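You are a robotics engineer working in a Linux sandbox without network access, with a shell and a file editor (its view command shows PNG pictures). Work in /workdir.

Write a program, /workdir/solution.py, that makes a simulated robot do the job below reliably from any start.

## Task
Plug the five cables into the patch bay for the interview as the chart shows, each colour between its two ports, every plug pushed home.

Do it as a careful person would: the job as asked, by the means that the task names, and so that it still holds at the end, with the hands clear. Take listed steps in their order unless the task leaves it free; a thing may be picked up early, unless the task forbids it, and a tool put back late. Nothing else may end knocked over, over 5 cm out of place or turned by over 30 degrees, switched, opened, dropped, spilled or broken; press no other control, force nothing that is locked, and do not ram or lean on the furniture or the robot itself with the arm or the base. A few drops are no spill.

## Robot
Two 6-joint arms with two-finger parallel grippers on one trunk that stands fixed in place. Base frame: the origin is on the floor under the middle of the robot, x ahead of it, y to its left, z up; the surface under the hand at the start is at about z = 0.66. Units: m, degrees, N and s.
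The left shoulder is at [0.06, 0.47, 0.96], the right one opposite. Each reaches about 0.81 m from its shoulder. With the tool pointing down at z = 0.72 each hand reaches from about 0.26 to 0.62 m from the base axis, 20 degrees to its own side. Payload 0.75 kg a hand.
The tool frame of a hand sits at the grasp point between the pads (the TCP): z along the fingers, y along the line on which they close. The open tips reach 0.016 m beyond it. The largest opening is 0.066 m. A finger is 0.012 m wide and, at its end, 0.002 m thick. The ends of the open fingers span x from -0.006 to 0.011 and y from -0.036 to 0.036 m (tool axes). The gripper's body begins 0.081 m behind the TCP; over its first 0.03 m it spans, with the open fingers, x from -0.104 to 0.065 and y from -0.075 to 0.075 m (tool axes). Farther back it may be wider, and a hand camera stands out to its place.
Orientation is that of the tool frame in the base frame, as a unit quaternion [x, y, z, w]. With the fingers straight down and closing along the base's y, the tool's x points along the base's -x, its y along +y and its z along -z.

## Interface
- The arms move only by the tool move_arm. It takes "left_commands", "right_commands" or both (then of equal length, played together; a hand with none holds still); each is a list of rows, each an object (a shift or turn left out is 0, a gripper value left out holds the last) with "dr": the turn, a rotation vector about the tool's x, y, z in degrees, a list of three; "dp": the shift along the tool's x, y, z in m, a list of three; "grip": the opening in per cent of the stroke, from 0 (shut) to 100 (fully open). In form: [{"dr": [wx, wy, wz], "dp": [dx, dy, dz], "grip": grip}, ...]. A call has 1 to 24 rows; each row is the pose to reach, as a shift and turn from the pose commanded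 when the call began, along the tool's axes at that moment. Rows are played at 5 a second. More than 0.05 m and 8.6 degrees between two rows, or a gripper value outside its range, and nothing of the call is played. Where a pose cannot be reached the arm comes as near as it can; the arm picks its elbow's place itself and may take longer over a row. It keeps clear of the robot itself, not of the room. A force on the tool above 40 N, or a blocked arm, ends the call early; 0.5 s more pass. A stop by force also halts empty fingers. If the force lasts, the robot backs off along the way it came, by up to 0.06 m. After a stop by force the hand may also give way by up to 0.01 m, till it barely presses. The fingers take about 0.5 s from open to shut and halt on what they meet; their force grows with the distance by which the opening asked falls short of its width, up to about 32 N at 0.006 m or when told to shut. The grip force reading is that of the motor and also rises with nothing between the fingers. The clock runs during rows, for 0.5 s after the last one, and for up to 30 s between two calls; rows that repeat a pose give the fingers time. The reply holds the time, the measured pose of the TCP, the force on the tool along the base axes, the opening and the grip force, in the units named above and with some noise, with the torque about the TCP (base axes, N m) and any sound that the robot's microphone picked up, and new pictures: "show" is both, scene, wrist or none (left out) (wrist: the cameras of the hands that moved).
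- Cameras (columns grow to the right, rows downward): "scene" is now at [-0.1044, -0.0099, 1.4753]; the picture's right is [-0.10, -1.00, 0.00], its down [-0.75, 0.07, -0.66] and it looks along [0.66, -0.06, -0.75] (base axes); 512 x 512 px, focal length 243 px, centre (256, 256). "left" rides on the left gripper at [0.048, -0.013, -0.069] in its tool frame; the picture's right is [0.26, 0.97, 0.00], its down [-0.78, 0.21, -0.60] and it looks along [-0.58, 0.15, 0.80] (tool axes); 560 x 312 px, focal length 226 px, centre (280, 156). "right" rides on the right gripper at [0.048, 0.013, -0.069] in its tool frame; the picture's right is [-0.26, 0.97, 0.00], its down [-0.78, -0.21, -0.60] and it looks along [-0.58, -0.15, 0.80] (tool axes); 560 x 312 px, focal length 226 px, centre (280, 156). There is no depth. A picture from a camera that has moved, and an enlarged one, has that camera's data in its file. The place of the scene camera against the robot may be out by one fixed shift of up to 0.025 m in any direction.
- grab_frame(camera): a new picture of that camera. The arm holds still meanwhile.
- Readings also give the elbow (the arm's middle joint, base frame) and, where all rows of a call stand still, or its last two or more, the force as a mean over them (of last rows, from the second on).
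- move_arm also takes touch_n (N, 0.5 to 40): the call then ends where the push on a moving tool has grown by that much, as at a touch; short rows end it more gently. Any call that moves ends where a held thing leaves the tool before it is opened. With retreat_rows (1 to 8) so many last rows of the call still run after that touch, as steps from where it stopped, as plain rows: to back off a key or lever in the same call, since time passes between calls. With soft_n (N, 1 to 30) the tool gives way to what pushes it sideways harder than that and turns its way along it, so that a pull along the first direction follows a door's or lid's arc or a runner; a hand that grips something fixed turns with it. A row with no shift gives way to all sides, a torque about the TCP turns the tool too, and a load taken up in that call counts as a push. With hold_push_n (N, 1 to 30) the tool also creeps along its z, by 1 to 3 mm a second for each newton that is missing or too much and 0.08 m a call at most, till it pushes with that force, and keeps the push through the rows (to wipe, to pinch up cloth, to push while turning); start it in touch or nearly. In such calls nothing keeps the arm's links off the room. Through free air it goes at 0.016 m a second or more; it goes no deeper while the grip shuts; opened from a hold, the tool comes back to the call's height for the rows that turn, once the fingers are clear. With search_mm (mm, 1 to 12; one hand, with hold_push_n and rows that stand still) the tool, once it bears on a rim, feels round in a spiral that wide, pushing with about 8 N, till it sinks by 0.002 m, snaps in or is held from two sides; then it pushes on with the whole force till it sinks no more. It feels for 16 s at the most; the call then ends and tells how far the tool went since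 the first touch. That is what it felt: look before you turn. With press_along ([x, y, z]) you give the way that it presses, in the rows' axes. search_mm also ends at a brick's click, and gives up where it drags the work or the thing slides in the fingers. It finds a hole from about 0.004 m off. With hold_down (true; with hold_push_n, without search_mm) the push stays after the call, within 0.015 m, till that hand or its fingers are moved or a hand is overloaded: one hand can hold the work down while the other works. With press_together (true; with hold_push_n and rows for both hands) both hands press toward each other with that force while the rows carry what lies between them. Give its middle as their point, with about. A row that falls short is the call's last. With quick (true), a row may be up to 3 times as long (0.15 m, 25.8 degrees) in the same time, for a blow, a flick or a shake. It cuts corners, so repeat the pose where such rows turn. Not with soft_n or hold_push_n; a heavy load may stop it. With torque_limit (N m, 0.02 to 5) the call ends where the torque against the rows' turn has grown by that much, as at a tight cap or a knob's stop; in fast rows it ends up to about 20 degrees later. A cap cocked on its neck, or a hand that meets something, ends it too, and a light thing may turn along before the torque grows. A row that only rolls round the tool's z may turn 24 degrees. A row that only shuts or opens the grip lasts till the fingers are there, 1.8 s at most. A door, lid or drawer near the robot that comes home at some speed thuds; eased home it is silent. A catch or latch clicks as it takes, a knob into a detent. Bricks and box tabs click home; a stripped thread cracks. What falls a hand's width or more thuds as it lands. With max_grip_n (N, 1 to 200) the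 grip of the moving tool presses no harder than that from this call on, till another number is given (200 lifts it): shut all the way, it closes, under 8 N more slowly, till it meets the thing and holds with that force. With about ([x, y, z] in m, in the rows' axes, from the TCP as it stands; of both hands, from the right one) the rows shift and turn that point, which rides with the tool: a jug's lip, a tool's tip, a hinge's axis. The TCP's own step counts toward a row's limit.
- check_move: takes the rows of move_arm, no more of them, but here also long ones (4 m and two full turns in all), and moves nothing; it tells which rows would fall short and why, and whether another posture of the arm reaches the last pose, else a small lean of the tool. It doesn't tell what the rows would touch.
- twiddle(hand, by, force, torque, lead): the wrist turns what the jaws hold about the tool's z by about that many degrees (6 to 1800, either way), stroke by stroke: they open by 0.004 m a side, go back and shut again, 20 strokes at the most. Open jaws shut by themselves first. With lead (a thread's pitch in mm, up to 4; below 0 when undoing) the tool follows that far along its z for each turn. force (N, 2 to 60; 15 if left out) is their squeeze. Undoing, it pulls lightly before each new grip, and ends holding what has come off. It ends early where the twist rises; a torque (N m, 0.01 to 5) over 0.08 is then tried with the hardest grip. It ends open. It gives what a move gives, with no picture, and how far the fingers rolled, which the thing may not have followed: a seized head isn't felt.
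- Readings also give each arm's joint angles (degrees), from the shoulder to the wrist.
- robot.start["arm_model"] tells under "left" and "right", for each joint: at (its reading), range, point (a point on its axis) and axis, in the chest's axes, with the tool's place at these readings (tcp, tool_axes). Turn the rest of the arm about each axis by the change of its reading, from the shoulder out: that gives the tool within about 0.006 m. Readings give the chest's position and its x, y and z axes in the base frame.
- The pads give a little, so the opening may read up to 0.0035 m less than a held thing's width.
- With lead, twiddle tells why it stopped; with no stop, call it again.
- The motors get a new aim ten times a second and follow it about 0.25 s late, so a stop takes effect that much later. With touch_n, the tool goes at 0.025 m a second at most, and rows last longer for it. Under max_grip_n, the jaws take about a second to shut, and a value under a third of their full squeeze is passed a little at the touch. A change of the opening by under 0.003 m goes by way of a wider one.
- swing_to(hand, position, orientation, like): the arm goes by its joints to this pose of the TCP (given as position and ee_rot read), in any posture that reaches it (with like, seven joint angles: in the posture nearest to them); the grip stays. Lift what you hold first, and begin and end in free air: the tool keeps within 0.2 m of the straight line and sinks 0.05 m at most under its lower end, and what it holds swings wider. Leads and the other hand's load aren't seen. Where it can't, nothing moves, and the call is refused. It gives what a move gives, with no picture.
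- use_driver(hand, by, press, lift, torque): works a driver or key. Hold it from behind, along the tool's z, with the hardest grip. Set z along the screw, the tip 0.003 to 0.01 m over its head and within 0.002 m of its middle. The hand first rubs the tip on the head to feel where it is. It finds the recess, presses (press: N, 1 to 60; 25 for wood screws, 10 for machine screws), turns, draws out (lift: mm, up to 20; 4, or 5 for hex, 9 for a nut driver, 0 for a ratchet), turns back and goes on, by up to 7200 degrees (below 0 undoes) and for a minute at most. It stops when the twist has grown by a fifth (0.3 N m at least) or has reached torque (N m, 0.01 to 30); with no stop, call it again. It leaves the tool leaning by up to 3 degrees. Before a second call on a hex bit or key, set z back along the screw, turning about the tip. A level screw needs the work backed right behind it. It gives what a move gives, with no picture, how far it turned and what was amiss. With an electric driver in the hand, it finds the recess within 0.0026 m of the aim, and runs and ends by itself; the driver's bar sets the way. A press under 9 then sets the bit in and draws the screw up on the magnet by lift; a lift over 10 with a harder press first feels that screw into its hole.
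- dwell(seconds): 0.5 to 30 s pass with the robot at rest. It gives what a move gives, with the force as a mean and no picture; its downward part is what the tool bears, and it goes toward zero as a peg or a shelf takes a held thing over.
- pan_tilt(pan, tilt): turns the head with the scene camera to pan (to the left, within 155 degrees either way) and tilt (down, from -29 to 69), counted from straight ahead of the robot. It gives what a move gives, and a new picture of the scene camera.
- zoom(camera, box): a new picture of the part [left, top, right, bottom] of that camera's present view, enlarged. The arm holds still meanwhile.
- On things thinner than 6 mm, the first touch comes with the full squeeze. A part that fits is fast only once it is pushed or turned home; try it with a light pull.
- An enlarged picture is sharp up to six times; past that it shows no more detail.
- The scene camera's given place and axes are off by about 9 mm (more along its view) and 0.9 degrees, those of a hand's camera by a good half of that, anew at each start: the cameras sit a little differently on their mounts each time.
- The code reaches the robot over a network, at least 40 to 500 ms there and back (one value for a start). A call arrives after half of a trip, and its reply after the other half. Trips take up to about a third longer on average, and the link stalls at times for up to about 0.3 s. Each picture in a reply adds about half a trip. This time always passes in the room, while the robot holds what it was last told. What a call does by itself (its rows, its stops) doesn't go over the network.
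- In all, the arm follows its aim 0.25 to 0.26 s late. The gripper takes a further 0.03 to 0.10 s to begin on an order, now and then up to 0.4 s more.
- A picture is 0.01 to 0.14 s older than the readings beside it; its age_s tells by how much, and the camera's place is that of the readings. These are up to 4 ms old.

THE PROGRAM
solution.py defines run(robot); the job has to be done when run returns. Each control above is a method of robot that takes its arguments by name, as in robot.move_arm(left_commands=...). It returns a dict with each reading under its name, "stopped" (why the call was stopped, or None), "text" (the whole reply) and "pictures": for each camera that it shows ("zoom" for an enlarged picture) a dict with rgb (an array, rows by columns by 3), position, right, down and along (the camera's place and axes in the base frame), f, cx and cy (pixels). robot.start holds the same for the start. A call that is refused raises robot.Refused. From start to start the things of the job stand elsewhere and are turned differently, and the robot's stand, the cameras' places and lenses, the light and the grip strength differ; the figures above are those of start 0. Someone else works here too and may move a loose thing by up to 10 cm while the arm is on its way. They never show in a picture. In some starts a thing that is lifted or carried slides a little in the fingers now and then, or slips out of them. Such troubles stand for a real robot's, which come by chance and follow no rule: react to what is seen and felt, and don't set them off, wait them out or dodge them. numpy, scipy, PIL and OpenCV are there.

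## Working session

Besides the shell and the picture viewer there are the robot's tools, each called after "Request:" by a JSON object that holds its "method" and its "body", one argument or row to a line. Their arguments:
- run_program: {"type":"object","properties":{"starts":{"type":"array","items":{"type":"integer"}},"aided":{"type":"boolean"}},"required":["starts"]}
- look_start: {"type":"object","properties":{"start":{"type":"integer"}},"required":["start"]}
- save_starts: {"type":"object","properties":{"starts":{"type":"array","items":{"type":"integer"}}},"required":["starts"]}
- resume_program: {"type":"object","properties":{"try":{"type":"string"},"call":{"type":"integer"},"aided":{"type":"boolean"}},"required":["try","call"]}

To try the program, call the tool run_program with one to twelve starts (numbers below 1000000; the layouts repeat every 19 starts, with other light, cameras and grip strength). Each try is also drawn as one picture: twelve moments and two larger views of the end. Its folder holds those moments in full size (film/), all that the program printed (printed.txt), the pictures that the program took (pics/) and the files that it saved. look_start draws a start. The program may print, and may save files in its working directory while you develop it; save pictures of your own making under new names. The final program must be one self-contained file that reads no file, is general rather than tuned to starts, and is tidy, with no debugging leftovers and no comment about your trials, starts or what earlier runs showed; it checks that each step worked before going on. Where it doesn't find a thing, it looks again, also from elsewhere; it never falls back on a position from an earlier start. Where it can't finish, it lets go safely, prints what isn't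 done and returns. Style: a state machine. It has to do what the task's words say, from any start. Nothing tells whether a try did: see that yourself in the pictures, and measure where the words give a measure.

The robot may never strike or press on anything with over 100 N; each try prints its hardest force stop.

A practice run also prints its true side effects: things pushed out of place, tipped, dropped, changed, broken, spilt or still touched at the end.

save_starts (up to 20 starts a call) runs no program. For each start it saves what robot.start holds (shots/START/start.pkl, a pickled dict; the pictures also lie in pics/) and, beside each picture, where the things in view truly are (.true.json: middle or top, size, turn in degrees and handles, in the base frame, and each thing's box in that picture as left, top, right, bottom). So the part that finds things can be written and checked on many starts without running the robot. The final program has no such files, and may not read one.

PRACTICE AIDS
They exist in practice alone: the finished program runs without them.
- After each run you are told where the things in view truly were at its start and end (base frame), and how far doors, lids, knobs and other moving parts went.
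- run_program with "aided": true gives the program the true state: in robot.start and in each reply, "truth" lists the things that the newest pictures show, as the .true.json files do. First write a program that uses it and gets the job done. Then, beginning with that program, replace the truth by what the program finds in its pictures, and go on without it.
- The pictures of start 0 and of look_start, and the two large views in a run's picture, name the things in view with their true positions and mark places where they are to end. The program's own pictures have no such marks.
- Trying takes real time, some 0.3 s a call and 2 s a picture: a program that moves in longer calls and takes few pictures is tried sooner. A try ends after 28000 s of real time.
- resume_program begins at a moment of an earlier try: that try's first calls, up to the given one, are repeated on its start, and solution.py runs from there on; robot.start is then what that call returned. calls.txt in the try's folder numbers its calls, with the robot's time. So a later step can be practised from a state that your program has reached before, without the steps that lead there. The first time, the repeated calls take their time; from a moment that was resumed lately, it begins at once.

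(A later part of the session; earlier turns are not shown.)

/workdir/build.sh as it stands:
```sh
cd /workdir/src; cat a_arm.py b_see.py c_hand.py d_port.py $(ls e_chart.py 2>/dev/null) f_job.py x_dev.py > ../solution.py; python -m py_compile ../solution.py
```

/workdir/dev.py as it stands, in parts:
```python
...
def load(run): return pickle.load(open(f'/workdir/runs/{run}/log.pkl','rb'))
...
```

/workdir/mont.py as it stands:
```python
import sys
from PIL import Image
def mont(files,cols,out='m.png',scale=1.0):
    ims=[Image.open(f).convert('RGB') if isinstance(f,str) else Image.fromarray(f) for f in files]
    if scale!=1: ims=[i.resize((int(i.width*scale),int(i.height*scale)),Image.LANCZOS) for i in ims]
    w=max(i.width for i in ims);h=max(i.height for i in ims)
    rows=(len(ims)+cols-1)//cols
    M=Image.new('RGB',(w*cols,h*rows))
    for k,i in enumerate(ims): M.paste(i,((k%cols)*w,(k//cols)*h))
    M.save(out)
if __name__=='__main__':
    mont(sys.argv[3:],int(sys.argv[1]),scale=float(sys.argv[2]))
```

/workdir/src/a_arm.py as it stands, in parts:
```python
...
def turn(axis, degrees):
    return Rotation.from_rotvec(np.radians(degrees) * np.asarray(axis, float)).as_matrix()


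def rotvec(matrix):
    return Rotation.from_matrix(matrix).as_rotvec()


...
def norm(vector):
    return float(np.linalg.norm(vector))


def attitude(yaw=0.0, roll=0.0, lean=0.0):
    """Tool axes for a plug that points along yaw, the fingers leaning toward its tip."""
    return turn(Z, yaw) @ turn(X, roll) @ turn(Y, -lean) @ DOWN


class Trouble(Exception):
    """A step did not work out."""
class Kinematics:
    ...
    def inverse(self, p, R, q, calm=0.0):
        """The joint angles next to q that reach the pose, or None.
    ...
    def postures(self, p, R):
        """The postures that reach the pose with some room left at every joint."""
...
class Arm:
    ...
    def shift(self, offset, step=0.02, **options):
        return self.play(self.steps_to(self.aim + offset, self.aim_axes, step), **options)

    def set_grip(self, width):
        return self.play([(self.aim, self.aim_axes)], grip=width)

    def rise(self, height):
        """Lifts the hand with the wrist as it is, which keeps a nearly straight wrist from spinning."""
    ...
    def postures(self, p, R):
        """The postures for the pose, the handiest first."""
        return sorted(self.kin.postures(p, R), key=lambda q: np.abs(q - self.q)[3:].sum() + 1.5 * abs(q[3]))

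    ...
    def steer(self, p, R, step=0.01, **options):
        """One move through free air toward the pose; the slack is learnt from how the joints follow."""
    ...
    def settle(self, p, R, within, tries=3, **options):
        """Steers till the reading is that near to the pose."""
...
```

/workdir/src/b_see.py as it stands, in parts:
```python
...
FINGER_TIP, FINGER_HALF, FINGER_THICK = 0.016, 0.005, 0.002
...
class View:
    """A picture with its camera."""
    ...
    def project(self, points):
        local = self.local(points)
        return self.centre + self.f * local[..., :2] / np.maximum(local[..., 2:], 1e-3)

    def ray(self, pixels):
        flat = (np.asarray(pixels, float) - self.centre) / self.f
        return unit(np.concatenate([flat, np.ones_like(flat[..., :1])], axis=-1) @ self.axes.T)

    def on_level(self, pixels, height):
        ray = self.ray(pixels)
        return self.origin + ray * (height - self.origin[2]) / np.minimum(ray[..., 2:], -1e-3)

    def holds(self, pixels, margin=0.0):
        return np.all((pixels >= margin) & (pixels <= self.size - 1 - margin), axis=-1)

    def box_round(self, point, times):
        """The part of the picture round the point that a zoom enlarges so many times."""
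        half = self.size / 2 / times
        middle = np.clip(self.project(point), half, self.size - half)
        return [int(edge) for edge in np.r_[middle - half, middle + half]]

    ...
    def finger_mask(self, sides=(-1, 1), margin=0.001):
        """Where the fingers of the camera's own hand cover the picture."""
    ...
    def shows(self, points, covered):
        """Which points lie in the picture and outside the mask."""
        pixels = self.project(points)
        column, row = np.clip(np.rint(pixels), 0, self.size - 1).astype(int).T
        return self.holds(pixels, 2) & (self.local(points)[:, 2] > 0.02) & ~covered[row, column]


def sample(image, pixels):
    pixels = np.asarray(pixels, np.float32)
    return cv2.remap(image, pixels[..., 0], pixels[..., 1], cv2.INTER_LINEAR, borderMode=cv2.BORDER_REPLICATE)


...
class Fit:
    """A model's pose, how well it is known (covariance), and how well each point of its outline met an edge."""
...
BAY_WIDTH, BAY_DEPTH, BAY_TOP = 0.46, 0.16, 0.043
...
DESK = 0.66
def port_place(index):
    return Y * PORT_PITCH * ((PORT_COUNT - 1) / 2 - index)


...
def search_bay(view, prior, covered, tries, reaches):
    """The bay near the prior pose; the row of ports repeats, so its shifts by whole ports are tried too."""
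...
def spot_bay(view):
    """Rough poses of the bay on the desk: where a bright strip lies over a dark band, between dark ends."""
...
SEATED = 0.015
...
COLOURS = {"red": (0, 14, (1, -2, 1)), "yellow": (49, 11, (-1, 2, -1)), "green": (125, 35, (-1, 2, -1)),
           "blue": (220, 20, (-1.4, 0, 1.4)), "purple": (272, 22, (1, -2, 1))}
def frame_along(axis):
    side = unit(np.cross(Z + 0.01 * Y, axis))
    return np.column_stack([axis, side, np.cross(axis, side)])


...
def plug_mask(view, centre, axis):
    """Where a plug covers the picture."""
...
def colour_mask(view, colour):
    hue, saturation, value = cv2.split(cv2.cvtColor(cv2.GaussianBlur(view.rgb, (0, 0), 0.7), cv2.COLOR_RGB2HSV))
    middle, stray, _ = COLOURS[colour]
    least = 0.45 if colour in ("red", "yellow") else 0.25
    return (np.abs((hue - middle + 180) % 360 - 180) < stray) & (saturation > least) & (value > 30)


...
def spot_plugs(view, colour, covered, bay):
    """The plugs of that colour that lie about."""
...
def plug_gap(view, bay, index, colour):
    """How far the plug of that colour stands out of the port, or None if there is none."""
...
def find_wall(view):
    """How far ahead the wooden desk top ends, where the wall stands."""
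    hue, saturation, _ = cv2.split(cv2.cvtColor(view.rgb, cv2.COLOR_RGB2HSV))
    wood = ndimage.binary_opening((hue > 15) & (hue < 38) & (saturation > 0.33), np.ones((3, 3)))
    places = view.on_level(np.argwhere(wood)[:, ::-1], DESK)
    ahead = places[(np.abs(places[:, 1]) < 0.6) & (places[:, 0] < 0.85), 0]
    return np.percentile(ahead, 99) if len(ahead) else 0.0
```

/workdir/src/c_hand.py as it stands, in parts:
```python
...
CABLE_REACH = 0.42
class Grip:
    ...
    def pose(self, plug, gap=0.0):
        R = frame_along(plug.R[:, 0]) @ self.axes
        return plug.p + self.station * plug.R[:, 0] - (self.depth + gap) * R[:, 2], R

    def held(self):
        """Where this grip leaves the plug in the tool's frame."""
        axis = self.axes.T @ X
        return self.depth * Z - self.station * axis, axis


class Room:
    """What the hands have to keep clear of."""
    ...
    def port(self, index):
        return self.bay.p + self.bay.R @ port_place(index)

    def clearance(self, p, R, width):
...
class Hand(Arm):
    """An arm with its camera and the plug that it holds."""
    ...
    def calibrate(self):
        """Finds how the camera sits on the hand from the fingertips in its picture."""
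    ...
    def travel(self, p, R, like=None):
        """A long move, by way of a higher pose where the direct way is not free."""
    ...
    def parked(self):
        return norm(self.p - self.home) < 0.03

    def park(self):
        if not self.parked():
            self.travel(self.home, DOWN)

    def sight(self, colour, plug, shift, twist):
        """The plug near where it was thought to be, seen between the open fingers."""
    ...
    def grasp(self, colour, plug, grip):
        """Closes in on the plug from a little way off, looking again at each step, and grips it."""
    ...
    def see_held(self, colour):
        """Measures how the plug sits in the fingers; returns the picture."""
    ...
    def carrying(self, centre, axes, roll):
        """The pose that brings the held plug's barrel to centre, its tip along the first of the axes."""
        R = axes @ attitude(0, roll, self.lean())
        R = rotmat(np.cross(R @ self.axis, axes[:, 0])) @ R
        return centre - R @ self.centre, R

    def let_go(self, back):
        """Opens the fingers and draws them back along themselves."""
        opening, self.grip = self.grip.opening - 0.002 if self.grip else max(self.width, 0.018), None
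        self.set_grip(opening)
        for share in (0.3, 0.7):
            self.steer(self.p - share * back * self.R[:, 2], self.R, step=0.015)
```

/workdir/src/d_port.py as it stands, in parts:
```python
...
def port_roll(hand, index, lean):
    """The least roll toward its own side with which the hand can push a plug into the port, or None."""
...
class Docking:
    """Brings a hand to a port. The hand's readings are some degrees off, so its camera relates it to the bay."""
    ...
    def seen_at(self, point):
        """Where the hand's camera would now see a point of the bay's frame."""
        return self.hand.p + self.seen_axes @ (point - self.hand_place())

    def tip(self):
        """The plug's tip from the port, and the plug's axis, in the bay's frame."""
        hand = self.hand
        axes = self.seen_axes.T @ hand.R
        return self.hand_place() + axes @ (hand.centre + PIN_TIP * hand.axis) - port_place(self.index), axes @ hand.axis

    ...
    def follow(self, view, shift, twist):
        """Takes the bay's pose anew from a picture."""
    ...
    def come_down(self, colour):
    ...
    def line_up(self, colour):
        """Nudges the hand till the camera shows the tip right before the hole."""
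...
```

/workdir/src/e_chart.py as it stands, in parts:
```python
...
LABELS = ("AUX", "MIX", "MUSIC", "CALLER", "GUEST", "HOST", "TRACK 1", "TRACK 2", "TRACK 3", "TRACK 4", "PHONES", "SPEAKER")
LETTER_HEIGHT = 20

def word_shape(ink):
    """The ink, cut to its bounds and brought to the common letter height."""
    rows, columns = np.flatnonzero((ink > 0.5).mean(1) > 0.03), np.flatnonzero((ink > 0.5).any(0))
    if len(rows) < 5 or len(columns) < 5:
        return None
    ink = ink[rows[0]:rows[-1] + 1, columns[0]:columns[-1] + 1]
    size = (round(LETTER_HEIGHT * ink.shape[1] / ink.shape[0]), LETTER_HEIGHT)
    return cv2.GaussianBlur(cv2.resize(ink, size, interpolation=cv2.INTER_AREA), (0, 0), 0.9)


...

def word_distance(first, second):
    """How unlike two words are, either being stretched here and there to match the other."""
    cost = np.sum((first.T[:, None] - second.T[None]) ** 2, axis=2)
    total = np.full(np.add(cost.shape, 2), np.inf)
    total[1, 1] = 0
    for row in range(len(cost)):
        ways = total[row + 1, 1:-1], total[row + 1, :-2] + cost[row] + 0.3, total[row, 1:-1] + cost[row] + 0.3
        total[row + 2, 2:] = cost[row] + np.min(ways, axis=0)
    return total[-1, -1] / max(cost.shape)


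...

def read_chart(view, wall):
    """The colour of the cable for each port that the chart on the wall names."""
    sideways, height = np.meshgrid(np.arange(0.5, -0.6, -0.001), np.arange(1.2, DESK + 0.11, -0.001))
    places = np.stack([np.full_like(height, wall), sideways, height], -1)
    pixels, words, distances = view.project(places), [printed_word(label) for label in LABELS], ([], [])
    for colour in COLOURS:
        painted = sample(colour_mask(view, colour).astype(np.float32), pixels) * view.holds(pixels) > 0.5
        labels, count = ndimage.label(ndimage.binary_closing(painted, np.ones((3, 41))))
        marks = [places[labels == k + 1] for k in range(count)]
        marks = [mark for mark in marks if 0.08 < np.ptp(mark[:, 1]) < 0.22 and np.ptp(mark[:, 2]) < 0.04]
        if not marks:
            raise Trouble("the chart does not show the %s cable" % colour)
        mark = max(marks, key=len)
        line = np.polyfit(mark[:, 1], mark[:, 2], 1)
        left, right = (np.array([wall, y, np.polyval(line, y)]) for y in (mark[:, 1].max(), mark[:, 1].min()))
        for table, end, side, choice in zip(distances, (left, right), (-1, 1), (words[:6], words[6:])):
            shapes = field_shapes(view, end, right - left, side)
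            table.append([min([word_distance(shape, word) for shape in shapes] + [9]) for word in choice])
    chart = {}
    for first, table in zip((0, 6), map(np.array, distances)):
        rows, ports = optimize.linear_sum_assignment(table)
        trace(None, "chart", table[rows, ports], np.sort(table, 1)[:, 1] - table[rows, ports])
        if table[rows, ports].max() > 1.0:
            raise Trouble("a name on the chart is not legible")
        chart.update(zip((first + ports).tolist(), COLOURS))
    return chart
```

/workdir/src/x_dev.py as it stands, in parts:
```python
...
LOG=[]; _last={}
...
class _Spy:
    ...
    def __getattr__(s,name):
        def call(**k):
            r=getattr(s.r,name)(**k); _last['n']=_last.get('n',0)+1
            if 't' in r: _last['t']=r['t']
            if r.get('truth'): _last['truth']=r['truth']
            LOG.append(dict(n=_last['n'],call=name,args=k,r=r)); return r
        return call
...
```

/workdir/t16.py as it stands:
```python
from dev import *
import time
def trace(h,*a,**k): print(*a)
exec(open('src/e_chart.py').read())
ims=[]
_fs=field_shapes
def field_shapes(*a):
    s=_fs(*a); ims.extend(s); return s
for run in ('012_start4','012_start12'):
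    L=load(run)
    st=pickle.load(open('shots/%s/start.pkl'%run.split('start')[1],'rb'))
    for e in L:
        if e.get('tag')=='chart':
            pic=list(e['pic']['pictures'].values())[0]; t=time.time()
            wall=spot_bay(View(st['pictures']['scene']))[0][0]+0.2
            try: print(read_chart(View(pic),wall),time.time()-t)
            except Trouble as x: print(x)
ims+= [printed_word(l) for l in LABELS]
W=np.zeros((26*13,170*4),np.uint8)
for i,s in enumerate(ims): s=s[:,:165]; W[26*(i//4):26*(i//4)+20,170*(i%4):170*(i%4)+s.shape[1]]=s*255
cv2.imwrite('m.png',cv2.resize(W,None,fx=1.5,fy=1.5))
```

View /workdir/m.png

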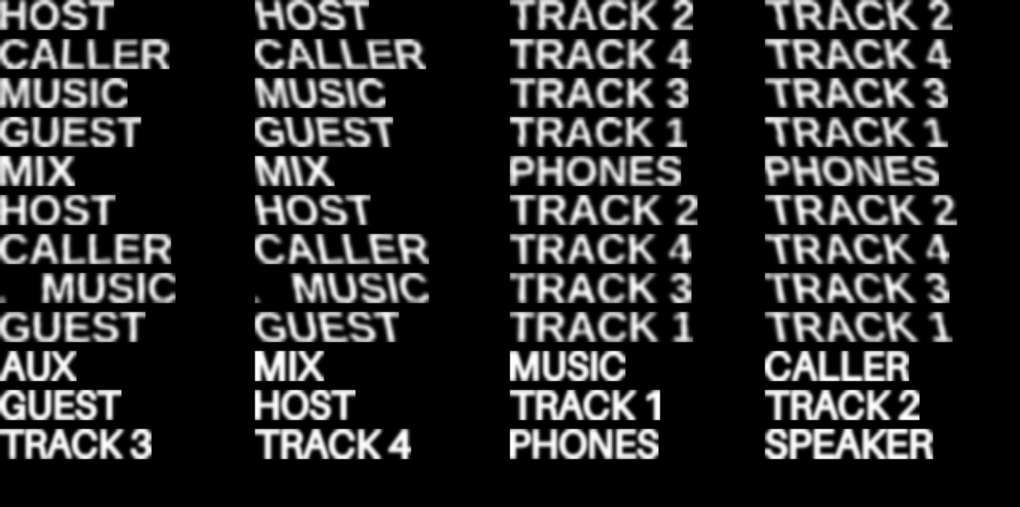

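```bash
cd /workdir && python - <<'EOF'
s=open('src/e_chart.py').read()
a=s.index("def word_shape"); b=s.index("def word_distance")
s=s[:a]+'''def word_shape(ink, stretch=1.0):
    """The ink, cut to its bounds and brought to the common letter height."""
    rows, columns = np.flatnonzero((ink > 0.5).mean(1) > 0.03), np.flatnonzero((ink > 0.5).any(0))
    if len(rows) < 5 or len(columns) < 5:
        raise Trouble("a name is missing on the chart")
    ink = ink[rows[0]:rows[-1] + 1, columns[0]:columns[-1] + 1]
    size = (round(stretch * LETTER_HEIGHT * ink.shape[1] / ink.shape[0]), LETTER_HEIGHT)
    return cv2.GaussianBlur(np.pad(cv2.resize(ink, size, interpolation=cv2.INTER_AREA), ((0, 0), (3, 3))), (0, 0), 0.9)


def printed_word(text):
    """The label in bold sans-serif letters; the figure 1 gets a foot."""
    paper, font = Image.new("L", (600, 120)), ImageFont.load_default(64)
    pen, text = ImageDraw.Draw(paper), text.replace(" ", "  ")
    pen.text((20, 90), text, 255, font, anchor="ls", stroke_width=1, stroke_fill=255)
    if text.endswith("1"):
        stem = paper.getbbox()[2] - 4
        pen.rectangle((stem - 13, 84, stem + 13, 90), 255)
    return word_shape(np.asarray(paper, np.float32) / 255, 1.17)


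'''+s[b:]
a=s.index("def field_shapes"); b=s.index("def read_chart")
s=s[:a]+'''def written_word(view, end, way, side):
    """The word beside one end of a cable's symbol."""
    across, up = np.meshgrid(np.linspace(0.03, 1.08, 300)[::side] * side, np.linspace(0.15, -0.11, 75))
    light = sample(view.rgb.max(2), view.project(end + across[..., None] * way + up[..., None] * np.cross(way, X)))
    dark = 1 - light / np.percentile(light, 80)
    ink = np.clip(dark / max(np.percentile(dark, 97), 0.3), 0, 1).astype(np.float32)
    labels, _ = ndimage.label(ink > 0.5)
    letters = [k + 1 for k, box in enumerate(ndimage.find_objects(labels))
               if 24 < box[0].stop - box[0].start < 55 and ink[box].max() > 0.8 and 0 < box[0].start and box[0].stop < 75]
    return word_shape(ink * ndimage.binary_dilation(np.isin(labels, letters), iterations=3))


'''+s[b:]
s=s.replace("DESK + 0.11","DESK + 0.05")
s=s.replace('''            shapes = field_shapes(view, end, right - left, side)
            table.append([min([word_distance(shape, word) for shape in shapes] + [9]) for word in choice])''','''            written = written_word(view, end, right - left, side)
            table.append([word_distance(written, word) for word in choice])''')
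s=s.replace("np.sort(table, 1)[:, 1] - table[rows, ports])","np.sort(table, 1)[:, 1] - table[rows, ports], ports)")
open('src/e_chart.py','w').write(s)
s=open('t16.py').read()
s=s.replace("_fs=field_shapes\ndef field_shapes(*a):\n    s=_fs(*a); ims.extend(s); return s","_fs=written_word\ndef written_word(*a):\n    s=_fs(*a); ims.append(s); return s")
open('t16.py','w').write(s)
EOF
python t16.py
cat > src/f_job.py <<'EOF'


# ---------------------------------------------------------------- the job

class Head:
    """The scene camera, set right by what a hand's camera saw."""

    def __init__(self, robot):
        self.robot = robot
        self.picture = robot.start["pictures"]["scene"]
        self.shift, self.twist = np.zeros(3), np.eye(3)

    def look(self, point=None, times=3.0):
        if point is None:
            picture = self.picture = self.robot.grab_frame(camera="scene")["pictures"]["scene"]
        else:
            box = View(self.picture, self.shift, twist=self.twist).box_round(np.asarray(point), times)
            picture = self.robot.zoom(camera="scene", box=box)["pictures"]["zoom"]
        return View(picture, self.shift, twist=self.twist)

    def find_bay(self, last=None):
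        """The bay and a close picture of it; it is first looked for where it last stood."""
        for guess in [last] * (last is not None) + [None, None]:
            p, R = spot_bay(self.look()) if guess is None else (guess.p, guess.R)
            view = self.look(p, 3.5 if guess is None else 4.0)
            prior = Fit.guess(p, R, (0.008, 0.015, 0.001), (1, 1, 2))
            bay = search_bay(view, prior, view.finger_mask(), 20, (8, 6, 4, 3, 2, 1.5))
            trace(None, "scene bay", bay.p, np.degrees(rotvec(bay.R)), bay.met.mean(), bay.margin)
            if bay.met.mean() > 0.4 and bay.margin > 15:
                return bay, view
        raise Trouble("the scene camera does not show the bay")

    def set_right(self, seen, true):
        origin, twist = np.array(self.picture["position"]) + self.shift, true.R @ seen.R.T
        self.shift = self.shift + true.p + twist @ (origin - seen.p) - origin
        self.twist = twist @ self.twist


def upright(fit):
    return Fit(fit.p, turn(Z, np.degrees(np.arctan2(-fit.R[0, 1], fit.R[1, 1]))), fit.doubt)


class Route:
    """One plug's way: the hand that picks it up and how, and the hand that plugs it in (None: it is laid down first)."""

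    def __init__(self, plug, picker, grip, posture, plugger, index, cost):
        self.plug, self.picker, self.grip, self.posture = plug, picker, grip, posture
        self.plugger, self.index, self.cost = plugger, index, cost

    def likeness(self, other):
        """How far this route repeats the other's way to pick the plug up, from 0 to 1."""
        if other.picker is not self.picker or other.grip.part != self.grip.part or norm(other.plug.p - self.plug.p) > 0.015:
            return 0.0
        return 0.3 + 0.7 * np.exp(-np.hypot(other.grip.roll - self.grip.roll, other.grip.lean - self.grip.lean) / 8)


class Job:
    """The state machine: each state is a method that returns the next one."""

    PATIENCE, TAKING_LEAN = 9, 32

    def __init__(self, robot):
        self.robot, self.room, self.head = robot, Room(), Head(robot)
        self.hands = [Hand(robot, side, self.room) for side in ("left", "right")]
        self.chart, self.gaps, self.pushes, self.snapped = {}, {}, Counter(), set()
        self.setbacks, self.failed_routes = Counter(), []
        self.whereabouts, self.others, self.clutter = {}, [], np.zeros((0, 3))
        self.colour = self.route = self.docking = None
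        self.retries = 0

    def run(self):
        state = self.survey
        while state is not None:
            trace(None, "=== " + state.__name__)
            try:
                state = state()
            except (Trouble, self.robot.Refused) as trouble:
                print("Setback in %s: %s" % (state.__name__, trouble))
                self.setbacks[self.colour] += 1
                self.retries += 1
                if state == self.pick:
                    self.failed_routes.append(self.route)
                given_up = self.setbacks[self.colour] > self.PATIENCE + 3
                state = self.give_up if given_up else self.recover

    def other(self, hand):
        return self.hands[hand is self.hands[0]]

    def holder(self):
        """The hand that holds a plug; of two, the one that has the barrel."""
        return min((hand for hand in self.hands if hand.holds()), key=lambda hand: hand.grip.part, default=None)

    # ------------------------------------------------------------ looking and planning

    def survey(self):
        """Clears the view and relates the cameras to the hands."""
        for hand in self.hands:
            hand.calibrate()
        seen, _ = self.head.find_bay()
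        self.room.bay, self.room.wall = upright(seen), seen.p[0] + BAY_DEPTH
        hand, index = (self.hands[0], 2) if (seen.p[1] > 0) != self.retries % 2 else (self.hands[1], 9)
        self.room.bay.p = Docking(hand, index, 0).survey(30)
        self.head.set_right(seen, self.room.bay)
        hand.park()
        self.room.wall = max(find_wall(self.head.look()), self.room.bay.p[0] + BAY_DEPTH)
        trace(None, "room", self.room.bay.p, self.room.wall)
        return self.read

    def read(self):
        """Reads the chart and notes where each cable lies."""
        times = (3.2, 2.4, 3.8, 1.8)[self.retries % 4]
        self.chart = read_chart(self.head.look([self.room.wall, self.room.bay.p[1], DESK + 0.23], times), self.room.wall)
        print("The chart says:", ", ".join("%s %s" % (LABELS[index], colour) for index, colour in sorted(self.chart.items())))
        for side in (1, -1):
            view = self.head.look([0.48, 0.32 * side, DESK])
            for colour in COLOURS:
                for plug in spot_plugs(view, colour, view.finger_mask(), self.room.bay):
                    self.whereabouts[colour] = plug.p
        return self.inspect

    def inspect(self):
        """With both hands out of the way, sees where the bay stands and how each plug sits in it."""
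        self.colour = self.route = self.docking = None
        for hand in self.hands:
            hand.park()
        bay, view = self.head.find_bay(self.room.bay)
        self.room.bay = Fit(np.r_[bay.p[:2], self.room.bay.p[2]], upright(bay).R, bay.doubt)
        self.gaps = {index: plug_gap(view, bay, index, self.chart[index]) for index in self.pushes}
        self.room.filled = {index for index, gap in self.gaps.items() if gap is not None}
        self.snapped &= self.room.filled
        self.retries = 0
        return self.choose

    def is_home(self, index):
        limit = 0.003 if index in self.snapped else 0.001 if self.pushes[index] > 2 else -np.inf
        return index in self.room.filled and self.gaps[index] < limit

    def choose(self):
        """Finishes what is begun; then takes the cables side by side, those next to the bay first."""
        ports = [index for index, colour in self.chart.items()
                 if not self.is_home(index) and self.setbacks[colour] < self.PATIENCE and self.pushes[index] < self.PATIENCE]
        if not ports:
            return self.finish
        begun, middle = {self.chart[index] for index in self.room.filled}, self.room.bay.p[1]

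        def rank(index):
            colour = self.chart[index]
            aside = self.whereabouts.get(colour, -Y)[1] - middle
            return self.setbacks[colour] // 4, index not in self.room.filled, colour not in begun, aside < 0, abs(aside)

        index = min(ports, key=rank)
        self.colour = self.chart[index]
        if index in self.room.filled:
            self.route = Route(None, None, None, None, None, index, 0)
            return self.grip_again
        return self.plan

    def loose_plugs(self, view):
        """The plugs of the present colour in a picture, less those in the bay; notes what else lies about."""
        covered, axis = view.finger_mask(), self.room.bay.R[:, 0]
        for index in self.room.filled if view.hand is None else ():
            covered |= plug_mask(view, self.room.port(index) - SEATED * axis, axis)
        seats = [self.room.port(index) - (SEATED + 0.02) * axis for index in self.room.filled if self.chart[index] == self.colour]
        plugs = [plug for plug in spot_plugs(view, self.colour, covered, self.room.bay)
                 if all(norm(view.ray(view.project(seat)) - view.ray(view.project(plug.p))) * norm(seat - view.origin) > 0.04 for seat in seats)]
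        if plugs:
            colours = [colour for colour in COLOURS if colour != self.colour]
            self.others = [plug for colour in colours for plug in spot_plugs(view, colour, covered, self.room.bay)]
            painted = np.any([colour_mask(view, colour) for colour in colours], axis=0)
            self.clutter = view.on_level(np.argwhere(painted)[::7, ::-1], DESK + 0.005)
            self.whereabouts[self.colour] = plugs[0].p
        return plugs

    def search(self):
        """Looks for the loose plugs with the scene camera, and failing that with the hands' cameras."""
        side = 1 if self.whereabouts.get(self.colour, Y)[1] > self.room.bay.p[1] else -1
        for place in ([0.48, 0.32 * side, DESK], [0.48, -0.32 * side, DESK], [0.4, self.room.bay.p[1], DESK]):
            plugs = self.loose_plugs(self.head.look(place))
            if plugs:
                return plugs
        for sideways, lean in ((0.15, -20), (-0.15, -20), (0.4, -20), (-0.4, -20), (0.3, 5), (-0.3, 5)):
            hand = self.hands[sideways * side < 0]
            self.other(hand).park()
            hand.set_grip(0.06)
            hand.travel(np.array([0.37, sideways * side, 0.86]), attitude(0, 0, lean))
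            plugs = self.loose_plugs(hand.look())
            hand.set_grip(0.028)
            if plugs:
                hand.park()
                return plugs
        self.setbacks[self.colour] += 2
        raise Trouble("no loose %s plug is in sight" % self.colour)

    def grips(self, hand, plug, part, others):
        """The grips by which the hand can take the lying plug, each with its posture and a cost."""
        rolls, leans = ((0, 8, -8), (32, 28, 36, 24, 40, 21)) if part == "barrel" else ((0, 12, -12, 24, -24), (5, 15, 23, 30, 36, -8, -20))
        near = [other.p + station * other.R[:, 0] for other in others for station in np.arange(-0.025, 0.046, 0.01)]
        for grip in (Grip(part, roll, lean, True) for roll in rolls for lean in leans):
            p, R = grip.pose(plug)
            room = min(self.room.clearance(*grip.pose(plug, gap), grip.opening) for gap in (0, 0.025))
            if room < 0.004:
                continue
            tips = [p + R @ [0, side * grip.opening / 2, FINGER_TIP] for side in (-1, 1)]
            crowding = max([0.018 - norm((tip - point)[:2]) for tip in tips for point in near] + [0])
            for q in hand.kin.postures(p, R):
                above = hand.kin.inverse(*grip.pose(plug, 0.05), q)
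                if above is None or q[2] < np.radians(32) or np.any(np.abs(above - hand.kin.limits.T) < 0.06):
                    continue
                bend = np.degrees(min(abs(q[4]), above[4] * np.sign(q[4])))
                if bend > 5:
                    yield grip, above, (abs(grip.lean - leans[0]) / 20 + abs(grip.roll) / 12 + max(0, 13 - bend) / 3
                                        + abs(q[3]) / 3 + max(0, 0.018 - room) * 200 + crowding * 200)

    def routes(self, plug, others, ports):
        for hand in self.hands:
            partner = self.other(hand)
            grips = [found for part in ("barrel", "pin") for found in self.grips(hand, plug, part, others)]
            for index in ports:
                far = 20 * norm(plug.p - self.room.port(index))
                rolls = {lean: port_roll(hand, index, lean) for lean in {grip.lean for grip, _, _ in grips if grip.part == "barrel"}}
                partner_roll = port_roll(partner, index, self.TAKING_LEAN) if grips else None
                for grip, q, cost in grips:
                    plugger, roll, extra = (hand, rolls[grip.lean], 0) if grip.part == "barrel" else (partner, partner_roll, 1.5)
                    if roll is None:
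                        plugger, roll, extra = None, 0, 9
                    yield Route(plug, hand, grip, q, plugger, index, far + cost + extra + abs(roll) / 15)

    def plan(self):
        """Picks the plug, the port, the hands and the grip for the next step."""
        ports = [index for index, colour in self.chart.items() if colour == self.colour and index not in self.room.filled]
        plugs = self.search()
        routes = [route for plug in plugs for route in self.routes(plug, self.others + [p for p in plugs if p is not plug], ports)]
        if not routes:
            raise Trouble("no hand can take the %s plug where it lies" % self.colour)
        self.route = route = min(routes, key=lambda route: route.cost + 3 * sum(map(route.likeness, self.failed_routes)))
        trace(route.picker, "route", self.colour, route.index, route.grip.part, route.grip.roll, route.grip.lean, route.plugger and route.plugger.side, route.cost, route.plug.p, route.plug.R[:, 0], np.degrees(route.posture))
        for hand in self.hands:
            hand.tether = next((self.room.port(index) - 0.04 * X for index in self.room.filled if self.chart[index] == self.colour), None)
        return self.pick

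    # ------------------------------------------------------------ moving plugs

    def pick(self):
        """Looks at the plug from above, grips it and lifts it."""
        route, hand = self.route, self.route.picker
        hand.set_grip(route.grip.opening)
        hand.travel(*route.grip.pose(route.plug, 0.12), route.posture)
        view = hand.look()
        plugs = spot_plugs(view, self.colour, view.finger_mask(), self.room.bay)
        plug = min(plugs, key=lambda plug: norm(plug.p - route.plug.p), default=None)
        trace(hand, "spot", [(found.p - route.plug.p) * 1000 for found in plugs], plug and plug.sureness)
        if plug is None or norm(plug.p - route.plug.p) > 0.04 or abs(plug.R[:, 0] @ route.plug.R[:, 0]) < 0.94:
            raise Trouble("the %s plug is not where it was" % self.colour)
        plug.R = frame_along(plug.R[:, 0] * np.sign(plug.R[:, 0] @ route.plug.R[:, 0]))
        hand.travel(*route.grip.pose(plug, 0.05), route.posture)
        hand.grasp(self.colour, plug, route.grip)
        hand.rise(0.12)
        hand.see_held(self.colour)
        return self.carry_on()

    def carry_on(self):
        """The next state for the plug that is held."""
        hand, index = self.holder(), self.route.index
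        if hand.grip.part == "pin":
            return self.lay_down if port_roll(self.other(hand), index, self.TAKING_LEAN) is None else self.hand_over
        return self.lay_down if not 15 < hand.lean() < 48 or port_roll(hand, index, hand.lean()) is None else self.approach

    def hand_over(self):
        """One hand holds the plug out by its pin, and the other takes the barrel."""
        giver = self.holder()
        taker, place = self.other(giver), np.array([0.37, 0.04 * giver.sign, 0.86])
        for _ in range(3):
            giver.travel(*giver.carrying(place, np.eye(3), -80 * giver.sign))
            giver.see_held(self.colour)
            if (giver.R @ giver.axis)[0] > 0.985:
                break
        plug = Fit(giver.p + giver.R @ giver.centre, frame_along(giver.R @ giver.axis), None)
        grip = Grip("barrel", -22 * taker.sign, self.TAKING_LEAN, False)
        taker.set_grip(grip.opening)
        taker.travel(*grip.pose(plug, 0.12))
        taker.travel(*grip.pose(plug, 0.06), taker.q)
        plug = taker.sight(self.colour, plug, 0.012, 7)
        taker.steer(*grip.pose(plug, 0.045))
        taker.grasp(self.colour, plug, grip)
        giver.let_go(0.09)
        giver.park()
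        taker.see_held(self.colour)
        return self.carry_on()

    def lay_down(self):
        """Lays the plug on a free spot, tip ahead, from where it is easy to take anew."""
        hand, goal = self.holder(), self.room.port(self.route.index)
        spots = []
        for x in np.arange(0.33, 0.5, 0.02):
            for y in np.arange(-0.45, 0.46, 0.02):
                plug = Fit(np.array([x, y, DESK + 0.011]), np.eye(3), None)
                room = min(self.room.clearance(*Grip(part, 0, lean, True).pose(plug), 0.03) for part, lean in (("barrel", 32), ("pin", 5)))
                free = np.linalg.norm((self.clutter - plug.p - 0.01 * X) * [0.5, 1, 0], axis=1).min(initial=0.035)
                if room > 0.025 and (hand.tether is None or norm(plug.p - hand.tether) < CABLE_REACH - 0.07):
                    spots.append((norm(plug.p - goal) + 2 * abs(x - 0.38) - 8 * free + 0.5 * abs(y - 0.1 * hand.sign), plug.p))
        for _, spot in sorted(spots, key=lambda entry: entry[0]):
            p, R = hand.carrying(spot + 0.004 * Z, np.eye(3), 0)
            if hand.postures(p + 0.06 * Z, R) and any(abs(q[4]) > 0.2 and q[2] > 0.6 for q in hand.postures(p, R)):
                hand.travel(p + 0.06 * Z, R)
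                hand.settle(p, R, 0.003, 2, touch_n=15)
                hand.let_go(0.06)
                self.whereabouts[self.colour] = spot
                self.setbacks[self.colour] += 1
                return self.inspect
        raise Trouble("there is no free spot for the %s plug" % self.colour)

    def approach(self):
        """Brings the plug before its port."""
        hand, index = self.holder(), self.route.index
        self.docking = Docking(hand, index, port_roll(hand, index, hand.lean()))
        self.docking.survey(hand.lean())
        hand.see_held(self.colour)
        self.docking.come_down(self.colour)
        return self.insert

    def insert(self):
        """Lines the plug up and pushes; where the tip meets the panel, tries again."""
        for _ in range(5):
            self.docking.line_up(self.colour)
            if self.push() > 0.012:
                return self.release
        raise Trouble("the %s plug does not enter its port" % self.colour)

    def push(self):
        index = self.route.index
        depth, snapped = self.docking.push()
        trace(self.docking.hand, "pushed", depth * 1000, snapped, port=(self.colour, index))
        if depth > 0.012:
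            self.pushes[index] += 1
        if snapped:
            self.snapped.add(index)
        return depth

    def release(self):
        hand = self.docking.hand
        hand.let_go(0.06)
        hand.rise(0.04)
        return self.inspect

    def grip_again(self):
        """Takes a plug that stands out of its port by the barrel and pushes it home."""
        index = self.route.index
        rolls = [(port_roll(hand, index, self.TAKING_LEAN), hand) for hand in self.hands]
        roll, hand = min(((roll, hand) for roll, hand in rolls if roll is not None), key=lambda pair: abs(pair[0]), default=(0, None))
        if hand is None:
            raise Trouble("no hand reaches the %s port" % LABELS[index])
        grip, docking = Grip("barrel", roll, self.TAKING_LEAN, False), Docking(hand, index, roll)
        hand.set_grip(grip.opening - 0.002)
        docking.survey(grip.lean)
        centre = port_place(index) - (SEATED + self.gaps[index]) * X
        for gap in (0.06, 0.04):
            hand.travel(*grip.pose(Fit(docking.seen_at(centre), docking.seen_axes, None), gap), hand.q)
            if not docking.follow(hand.look(), 0.004, 1.0):
                raise Trouble("the bay is not where it was")
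        hand.grasp(self.colour, Fit(docking.seen_at(centre), docking.seen_axes, None), grip)
        self.docking = docking
        docking.follow(hand.look(), 0.002, 0.4)
        self.push()
        return self.release

    # ------------------------------------------------------------ when things go wrong

    def recover(self):
        """Draws the hands back; a plug that is still held is tried once more, then laid down."""
        holder, docking = self.holder(), self.docking
        if holder is not None and docking is not None and docking.place is not None:
            self.docking, depth = None, docking.tip()[0][0]
            if depth > 0.02:
                self.pushes[docking.index] += 1
                holder = None
            elif depth > -0.04:
                holder.shift(-(depth + 0.04) * docking.ways[:, 0], step=0.005)
        for hand in self.hands:
            if hand is not holder and not hand.parked():
                hand.let_go(0.06)
                hand.rise(0.04)
                hand.park()
        if holder is None:
            return self.inspect if self.chart else self.survey
        if holder.p[2] < DESK + 0.12:
            holder.rise(0.06)
        if self.retries > 2:
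            return self.lay_down
        holder.see_held(self.colour)
        return self.carry_on()

    def give_up(self):
        """Sets a held plug down where it is and clears the hands, as far as that can be done."""
        for hand in self.hands:
            with suppress(Trouble, self.robot.Refused):
                if hand.holds():
                    hand.shift((DESK + 0.02 - hand.p[2]) * Z, touch_n=12)
            with suppress(Trouble, self.robot.Refused):
                if not hand.parked():
                    hand.let_go(0.06)
                    hand.park()
        return self.finish

    def finish(self):
        missing = ["the %s plug at %s" % (colour, LABELS[index]) for index, colour in self.chart.items() if not self.is_home(index)]
        if not self.chart:
            print("Not done: the chart was not read, so no cable is plugged in.")
        elif missing:
            print("Not done:", ", ".join(missing))
        else:
            print("All five cables are plugged in as the chart shows.")


def run(robot):
    Job(robot).run()
EOF
sed -i '1i from collections import Counter\nfrom contextlib import suppress\n' src/a_arm.py
python - <<'EOF'
s=open('/workdir/src/x_dev.py').read()
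s=s.replace("            LOG.append(dict(n=_last['n'],call=name,args=k,r=r)); return r","            LOG.append(dict(n=_last['n'],call=name,args=k,r=r)); return r")
open('/workdir/src/x_dev.py','w').write(s)
EOF
sh build.sh
```

```text
chart [0.2401 0.3159 0.2916 0.3216 0.3265] [1.6527 1.79   1.5572 1.8025 1.0311] [5 3 2 4 1]
chart [0.3198 0.3233 0.3524 0.313  0.2784] [0.1291 0.2682 0.1553 0.208  1.9983] [1 3 2 0 4]
{5: 'red', 3: 'yellow', 2: 'green', 4: 'blue', 1: 'purple', 7: 'red', 9: 'yellow', 8: 'green', 6: 'blue', 10: 'purple'} 1.2338862419128418
the chart does not show the purple cable
```

```bash
cd /workdir && python - <<'EOF'
from dev import *
L=load('012_start12')
for e in L:
    if e.get('tag')=='chart':
        v=View(list(e['pic']['pictures'].values())[0])
        hsv=cv2.cvtColor(cv2.GaussianBlur(v.rgb,(0,0),0.7),cv2.COLOR_RGB2HSV)
        for c,r in ((252,340),(290,337),(332,333),(310,334)): print(hsv[r-2:r+3,c].round(2).tolist())
        m=colour_mask(v,'purple'); print(m.sum(), np.argwhere(m).min(0),np.argwhere(m).max(0))
EOF
```

```text
[[281.7099914550781, 0.4099999964237213, 101.08999633789062], [277.0899963378906, 0.49000000953674316, 106.33999633789062], [276.30999755859375, 0.5099999904632568, 111.5199966430664], [277.1700134277344, 0.5, 109.37000274658203], [281.1300048828125, 0.41999998688697815, 103.51000213623047]]
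[[14.9399995803833, 0.09000000357627869, 178.39999389648438], [326.010009765625, 0.12999999523162842, 118.16000366210938], [316.8800048828125, 0.1599999964237213, 110.51000213623047], [348.70001220703125, 0.10000000149011612, 163.99000549316406], [25.290000915527344, 0.10999999940395355, 191.1300048828125]]
[[280.8900146484375, 0.4099999964237213, 98.47000122070312], [275.8699951171875, 0.49000000953674316, 101.91000366210938], [275.0400085449219, 0.5, 103.80999755859375], [276.05999755859375, 0.47999998927116394, 99.31999969482422], [281.55999755859375, 0.3799999952316284, 96.0]]
[[31.760000228881836, 0.12999999523162842, 194.0], [6.739999771118164, 0.09000000357627869, 178.3000030517578], [314.1000061035156, 0.15000000596046448, 118.19999694824219], [298.0299987792969, 0.20000000298023224, 95.7300033569336], [320.6400146484375, 0.12999999523162842, 135.60000610351562]]
127 [330 246] [343 337]
```

Request:
{"method": "run_program", "body": {
  "starts": [9,0],
  "aided": true
}}

```text
start 9: the program ran to its end; ended at 169 s after 140 calls; force stops 0; side effects: none; picture: runs/016_start9/film.png
truly, at the start (base frame, m): red patch cable middle [0.315, 0.397, 0.667]; red jack plug middle [0.46, 0.425, 0.671], turned -87.0 degrees; red jack plug middle [0.463, 0.385, 0.671], turned -87.0 degrees; blue patch cable middle [0.32, 0.319, 0.667]; blue jack plug middle [0.465, 0.347, 0.671], turned -87.0 degrees; blue jack plug middle [0.467, 0.307, 0.671], turned -87.0 degrees; yellow patch cable middle [0.324, 0.242, 0.667]; yellow jack plug middle [0.469, 0.269, 0.671], turned -87.0 degrees; yellow jack plug middle [0.471, 0.229, 0.671], turned -87.0 degrees; green patch cable middle [0.336, -0.393, 0.667]; green jack plug middle [0.482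, -0.37, 0.671], turned -89.0 degrees; green jack plug middle [0.483, -0.41, 0.671], turned -89.0 degrees; purple patch cable middle [0.338, -0.471, 0.667]; purple jack plug middle [0.483, -0.448, 0.671], turned -89.0 degrees; purple jack plug middle [0.484, -0.488, 0.671], turned -89.0 degrees; patch bay middle [0.515, -0.06, 0.704], turned -90.0 degrees
truly, at the end (base frame, m): red patch cable middle [0.315, 0.397, 0.667]; red jack plug middle [0.46, 0.425, 0.672], turned -87.0 degrees; red jack plug middle [0.463, 0.385, 0.672], turned -87.0 degrees; blue patch cable middle [0.32, 0.319, 0.667]; blue jack plug middle [0.465, 0.347, 0.672], turned -87.0 degrees; blue jack plug middle [0.467, 0.307, 0.672], turned -87.0 degrees; yellow patch cable middle [0.288, 0.039, 0.676]; yellow jack plug middle [0.43, 0.03, 0.705], turned -90.0 degrees; yellow jack plug middle [0.407, 0.092, 0.668], turned -35.0 degrees; green patch cable middle [0.336, -0.393, 0.667]; green jack plug middle [0.482, -0.37, 0.671], turned -89.0 degrees; green jack plug middle [0.483, -0.41, 0.671], turned -89.0 degrees; purple patch cable middle [0.338, -0.471, 0.667]; purple jack plug middle [0.483, -0.448, 0.671], turned -89.0 degrees; purple jack plug middle [0.484, -0.488, 0.671], turned -89.0 degrees; narrow cable tray middle [0.373, -0.431, 0.666], turned -89.0 degrees

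start 0: the program ran to its end; ended at 535 s after 438 calls; force stops 0; side effects: none; picture: runs/016_start0/film.png
truly, at the start (base frame, m): red patch cable middle [0.359, 0.361, 0.667]; red jack plug middle [0.502, 0.4, 0.671], turned -83.0 degrees; red jack plug middle [0.507, 0.36, 0.671], turned -83.0 degrees; blue patch cable middle [0.369, 0.283, 0.667]; blue jack plug middle [0.512, 0.322, 0.671], turned -83.0 degrees; blue jack plug middle [0.517, 0.283, 0.671], turned -83.0 degrees; yellow patch cable middle [0.379, 0.206, 0.667]; yellow jack plug middle [0.522, 0.245, 0.671], turned -83.0 degrees; yellow jack plug middle [0.527, 0.205, 0.671], turned -83.0 degrees; green patch cable middle [0.411, -0.474, 0.667]; green jack plug middle [0.558, -0.46, 0.671], turned -92.0 degrees; green jack plug middle [0.557, -0.5, 0.671], turned -92.0 degrees; purple patch cable middle [0.408, -0.552, 0.667]; purple jack plug middle [0.555, -0.538, 0.671], turned -92.0 degrees; purple jack plug middle [0.554, -0.578, 0.671], turned -92.0 degrees; patch bay middle [0.565, -0.11, 0.704], turned -90.0 degrees
truly, at the end (base frame, m): red patch cable middle [0.302, -0.041, 0.678]; red jack plug middle [0.357, 0.123, 0.667], turned -49.0 degrees; red jack plug middle [0.479, -0.092, 0.705], turned 100.0 degrees; blue patch cable middle [0.346, -0.081, 0.685]; blue jack plug middle [0.48, -0.128, 0.705], turned 90.0 degrees; blue jack plug middle [0.48, -0.056, 0.705], turned 98.0 degrees; yellow patch cable middle [0.373, -0.128, 0.683]; yellow jack plug middle [0.48, -0.02, 0.705], turned -90.0 degrees; yellow jack plug middle [0.48, -0.236, 0.705], turned 99.0 degrees; green patch cable middle [0.411, -0.474, 0.667]; green jack plug middle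 [0.558, -0.46, 0.671], turned -92.0 degrees; green jack plug middle [0.557, -0.5, 0.671], turned -92.0 degrees; purple patch cable middle [0.408, -0.552, 0.667]; purple jack plug middle [0.555, -0.538, 0.671], turned -92.0 degrees; purple jack plug middle [0.554, -0.578, 0.671], turned -92.0 degrees; narrow cable tray middle [0.446, -0.514, 0.666], turned -92.0 degrees
```

```bash
cd /workdir && cat > lg.sh <<'EOF'
grep -v '^\s*$' /workdir/runs/$1/printed.txt | grep -v -e creep -e ' travel' -e ' settle' -e ' follow' -e ' push ' ${2:+-e "$2"} | cut -c1-${3:-200}
EOF
sh lg.sh 016_start9
```

```text
0 #0 - === survey 
3 #3 l mount [-13.1 2.1 9.2] 0.822
6 #6 r mount [2.1 -1.2 1.5] 0.849
6 #8 - scene bay [0.447 -0.023 0.696] [1.2 -1.0 0.6] 0.916 121
9 #10 r bay [-0.7 -45.4 12.9] [2.1 1.8 -4.4] 413.6 0.8189 76.16
13 #12 - room [0.442 -0.064 0.708] 0.6441
13 #12 - === read 
13 #13 - chart [0.175 0.258 0.177 0.161 0.191] [1.8 2.0 1.7 2.0 0.9] [5.0 3.0 2.0 4.0 1.0]
13 #13 - chart [0.329 0.264 0.280 0.265 0.215] [0.2 0.3 0.2 0.2 2.1] [1.0 3.0 2.0 0.0 4.0]
The chart says: MIX purple, MUSIC green, CALLER yellow, GUEST blue, HOST red, TRACK 1 blue, TRACK 2 red, TRACK 3 green, TRACK 4 yellow, PHONES purple
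13 #15 - === inspect 
13 #16 - scene bay [0.443 -0.064 0.707] [-0.342 0.177 0.355] 0.9046 90.43
13 #16 - === choose 
13 #16 - === plan 
13 #17 l route yellow 3 barrel 0 32 left 5.37 [0.467 0.266 0.667] [0.997 0.073 -0.025] [37.7 36.4 120.0 88.7 -19.5 -50.8]
13 #17 - === pick 
23 #20 l spot [[4.6 -24.9 -1.3] [-4.4 15.3 -6.0]] 2.68
24 #22 l sight [-1.6 4.8 8.7] [-0.1 0.3 -3.6] 79.66 0.6886 | true-seen [-1.4 -19.4 1.3]
26 #24 l sight [1.7 -4.0 1.1] [-0.1 0.2 -1.2] 70.52 0.7083 | true-seen [-3.0 -15.5 0.4]
27 #26 l sight [1.4 -0.4 -0.7] [0.1 -0.1 1.9] 44.09 0.7399 | true-seen [-4.4 -15.0 0.7]
30 #29 l gripped 0.0129 [2.0 -1.6 6.2]
33 #31 l held [1.4 0.3 9.1] 32 [0.2 1.8 0.3] 3 45.43 0.6403 | true-seen [-4.2 -14.5 0.6]
33 #31 - === approach 
36 #33 l bay [28.4 -128.9 5.2] [-3.2 3.9 5.6] 52.8 0.1906 37.28
38 #35 l bay [9.0 11.8 1.4] [-5.6 3.2 9.0] 341.6 0.8213 54.11
38 #36 l held [1.4 0.4 9.2] 32.33 [-0.187 -0.165 -0.288] 1 43.12 0.8523 | true-seen [-4.7 -8.7 3.1]
42 #41 l held [0.9 -0.4 9.4] 31.99 [0.005 -0.007 0.008] 1 46.44 0.8397 | true-seen [-7.0 -10.4 1.8]
44 #42 - === insert 
45 #44 l held [1.3 -0.4 9.0] 32 [0.012 -0.080 0.024] 1 49.65 0.7951 | true-seen [-6.5 -10.7 1.6]
45 #44 l lined [-6.3 0.1 -0.7] [0.179 0.028] True | true mid [-5.0 0.0 -1.0] yaw 0 tilt 1 bay [0.515 -0.060 0.704]
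67 #59 l pushed 28.62 True | true mid [29.0 0.0 0.0] yaw 0 tilt -1 bay [0.515 -0.060 0.704]
67 #59 - === release 
72 #63 - === inspect 
75 #65 - scene bay [0.443 -0.064 0.707] [-0.384 0.156 0.320] 0.8837 92.55
75 #65 - gap 3 yellow [0.692 0.110 -0.003] 82.99 1
75 #65 - === choose 
75 #65 - === plan 
75 #66 r route yellow 9 barrel -8 32 right 7.616 [0.314 0.120 0.673] [-0.304 0.952 -0.040] [59.8 57.0 68.8 32.5 32.7 -74.7]
75 #66 - === pick 
83 #69 r spot [[-2.8 4.9 1.0] [-30.7 40.9 -0.0] [94.4 65.7 -3.3]] 0.03464
85 #71 r sight [-2.7 -0.5 4.8] [2.7 1.1 -4.4] 24.84 0.2961 | true-seen [124.4 -103.0 27.5]
87 #73 r sight [0.2 -1.3 -5.4] [0.4 0.0 -1.4] 28.7 0.2541 | true-seen [124.1 -101.7 33.2]
89 #75 r sight [-7.1 -4.1 -0.7] [-2.6 -0.9 5.5] 23.28 0.3423 | true-seen [131.7 -97.4 33.0]
93 #78 r gripped 0.0029 [-4.8 -8.5 14.4]
Setback in pick: the fingers did not close on the yellow plug
94 #79 - === recover 
101 #84 - === inspect 
101 #85 - scene bay [0.443 -0.064 0.707] [-0.357 0.141 0.337] 0.8829 89.44
101 #85 - gap 3 yellow [0.716 0.055 0.014] 81.9 1
101 #85 - === choose 
101 #85 - === plan 
101 #86 l route yellow 9 pin -12 -8 right 11.44 [0.464 0.215 0.667] [0.857 0.515 -0.019] [21.1 45.5 88.9 21.9 43.5 35.6]
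101 #86 - === pick 
107 #89 l spot [[-0.1 -4.5 3.1]] 1.05
108 #91 l sight [0.7 7.1 6.4] [-1.1 0.9 -3.8] 41.83 0.6883 | true-seen [-8.2 -0.9 -4.9]
110 #93 l sight [1.7 -0.3 1.1] [-0.1 -0.2 -1.7] 35.83 0.7378 | true-seen [-9.9 -0.6 -5.7]
111 #95 l sight [0.4 0.4 1.2] [-0.052 -0.138 -0.949] 38.7 0.797 | true-seen [-10.2 -0.9 -6.7]
114 #98 l gripped 0.0051 [-2.2 2.9 3.2]
117 #100 l held [33.7 0.1 17.6] -8 [-0.1 0.2 1.1] 1 44.99 0.82 | true-seen [-9.9 -1.3 -6.5]
117 #100 - === hand_over 
119 #102 l held [33.0 -1.7 17.0] -6.852 [-0.3 0.6 3.9] 3 32.66 0.7724 | true-seen [-24.5 -3.3 -16.3]
124 #106 r sight [8.1 -11.8 -15.7] [-0.1 -1.8 2.7] 12.25 0.1824 | true-seen [-32.5 8.8 -1.0]
Setback in hand_over: the yellow plug is not where it was
124 #106 - === recover 
131 #112 l held [32.4 -1.6 17.7] -2.969 [-0.009 -0.266 0.120] 3 31.25 0.7809 | true-seen [-25.0 -3.5 -16.1]
131 #112 - === hand_over 
133 #114 l held [33.2 -0.9 17.2] -2.848 [0.1 0.0 -1.2] 3 31.37 0.7503 | true-seen [-25.7 -3.7 -14.4]
137 #118 r sight [-1.4 -9.1 -15.2] [-0.7 -3.6 -7.2] 20.33 0.3256 | true-seen [-24.2 6.0 2.0]
Setback in hand_over: the yellow plug is not where it was
137 #118 - === recover 
144 #124 l held [33.8 -2.2 16.6] -4.032 [0.027 -0.115 -0.377] 3 33.93 0.7644 | true-seen [-26.2 -4.2 -14.8]
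144 #124 - === hand_over 
145 #126 l held [33.8 -2.1 16.5] -4.411 [-0.2 0.4 3.6] 3 30.39 0.7698 | true-seen [-24.8 -4.2 -15.3]
150 #130 r sight [6.6 -11.0 -16.3] [-0.1 0.9 -2.0] 16.76 0.197 | true-seen [-31.3 6.6 2.4]
Setback in hand_over: the yellow plug is not where it was
150 #130 - === recover 
157 #135 - === lay_down 
Setback in lay_down: there is no free spot for the yellow plug
157 #135 - === recover 
157 #135 - === lay_down 
Setback in lay_down: there is no free spot for the yellow plug
157 #135 - === recover 
157 #135 - === lay_down 
Setback in lay_down: there is no free spot for the yellow plug
157 #135 - === recover 
157 #135 - === lay_down 
Setback in lay_down: there is no free spot for the yellow plug
157 #135 - === recover 
157 #135 - === lay_down 
Setback in lay_down: there is no free spot for the yellow plug
157 #135 - === recover 
157 #135 - === lay_down 
Setback in lay_down: there is no free spot for the yellow plug
157 #135 - === recover 
157 #135 - === lay_down 
Setback in lay_down: there is no free spot for the yellow plug
157 #135 - === recover 
157 #135 - === lay_down 
Setback in lay_down: there is no free spot for the yellow plug
157 #135 - === recover 
157 #135 - === lay_down 
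Setback in lay_down: there is no free spot for the yellow plug
157 #135 - === give_up 
163 #136 l stop stopped in row 7 (left hand): the force on the tool changed by as much as was asked; the commanded pose now li
169 #140 - === finish 
Not done: the red plug at HOST, the green plug at MUSIC, the blue plug at GUEST, the purple plug at MIX, the red plug at TRACK 2, the yellow plug at TRACK 4, the green plug at TRACK 3, the blue plug a
```

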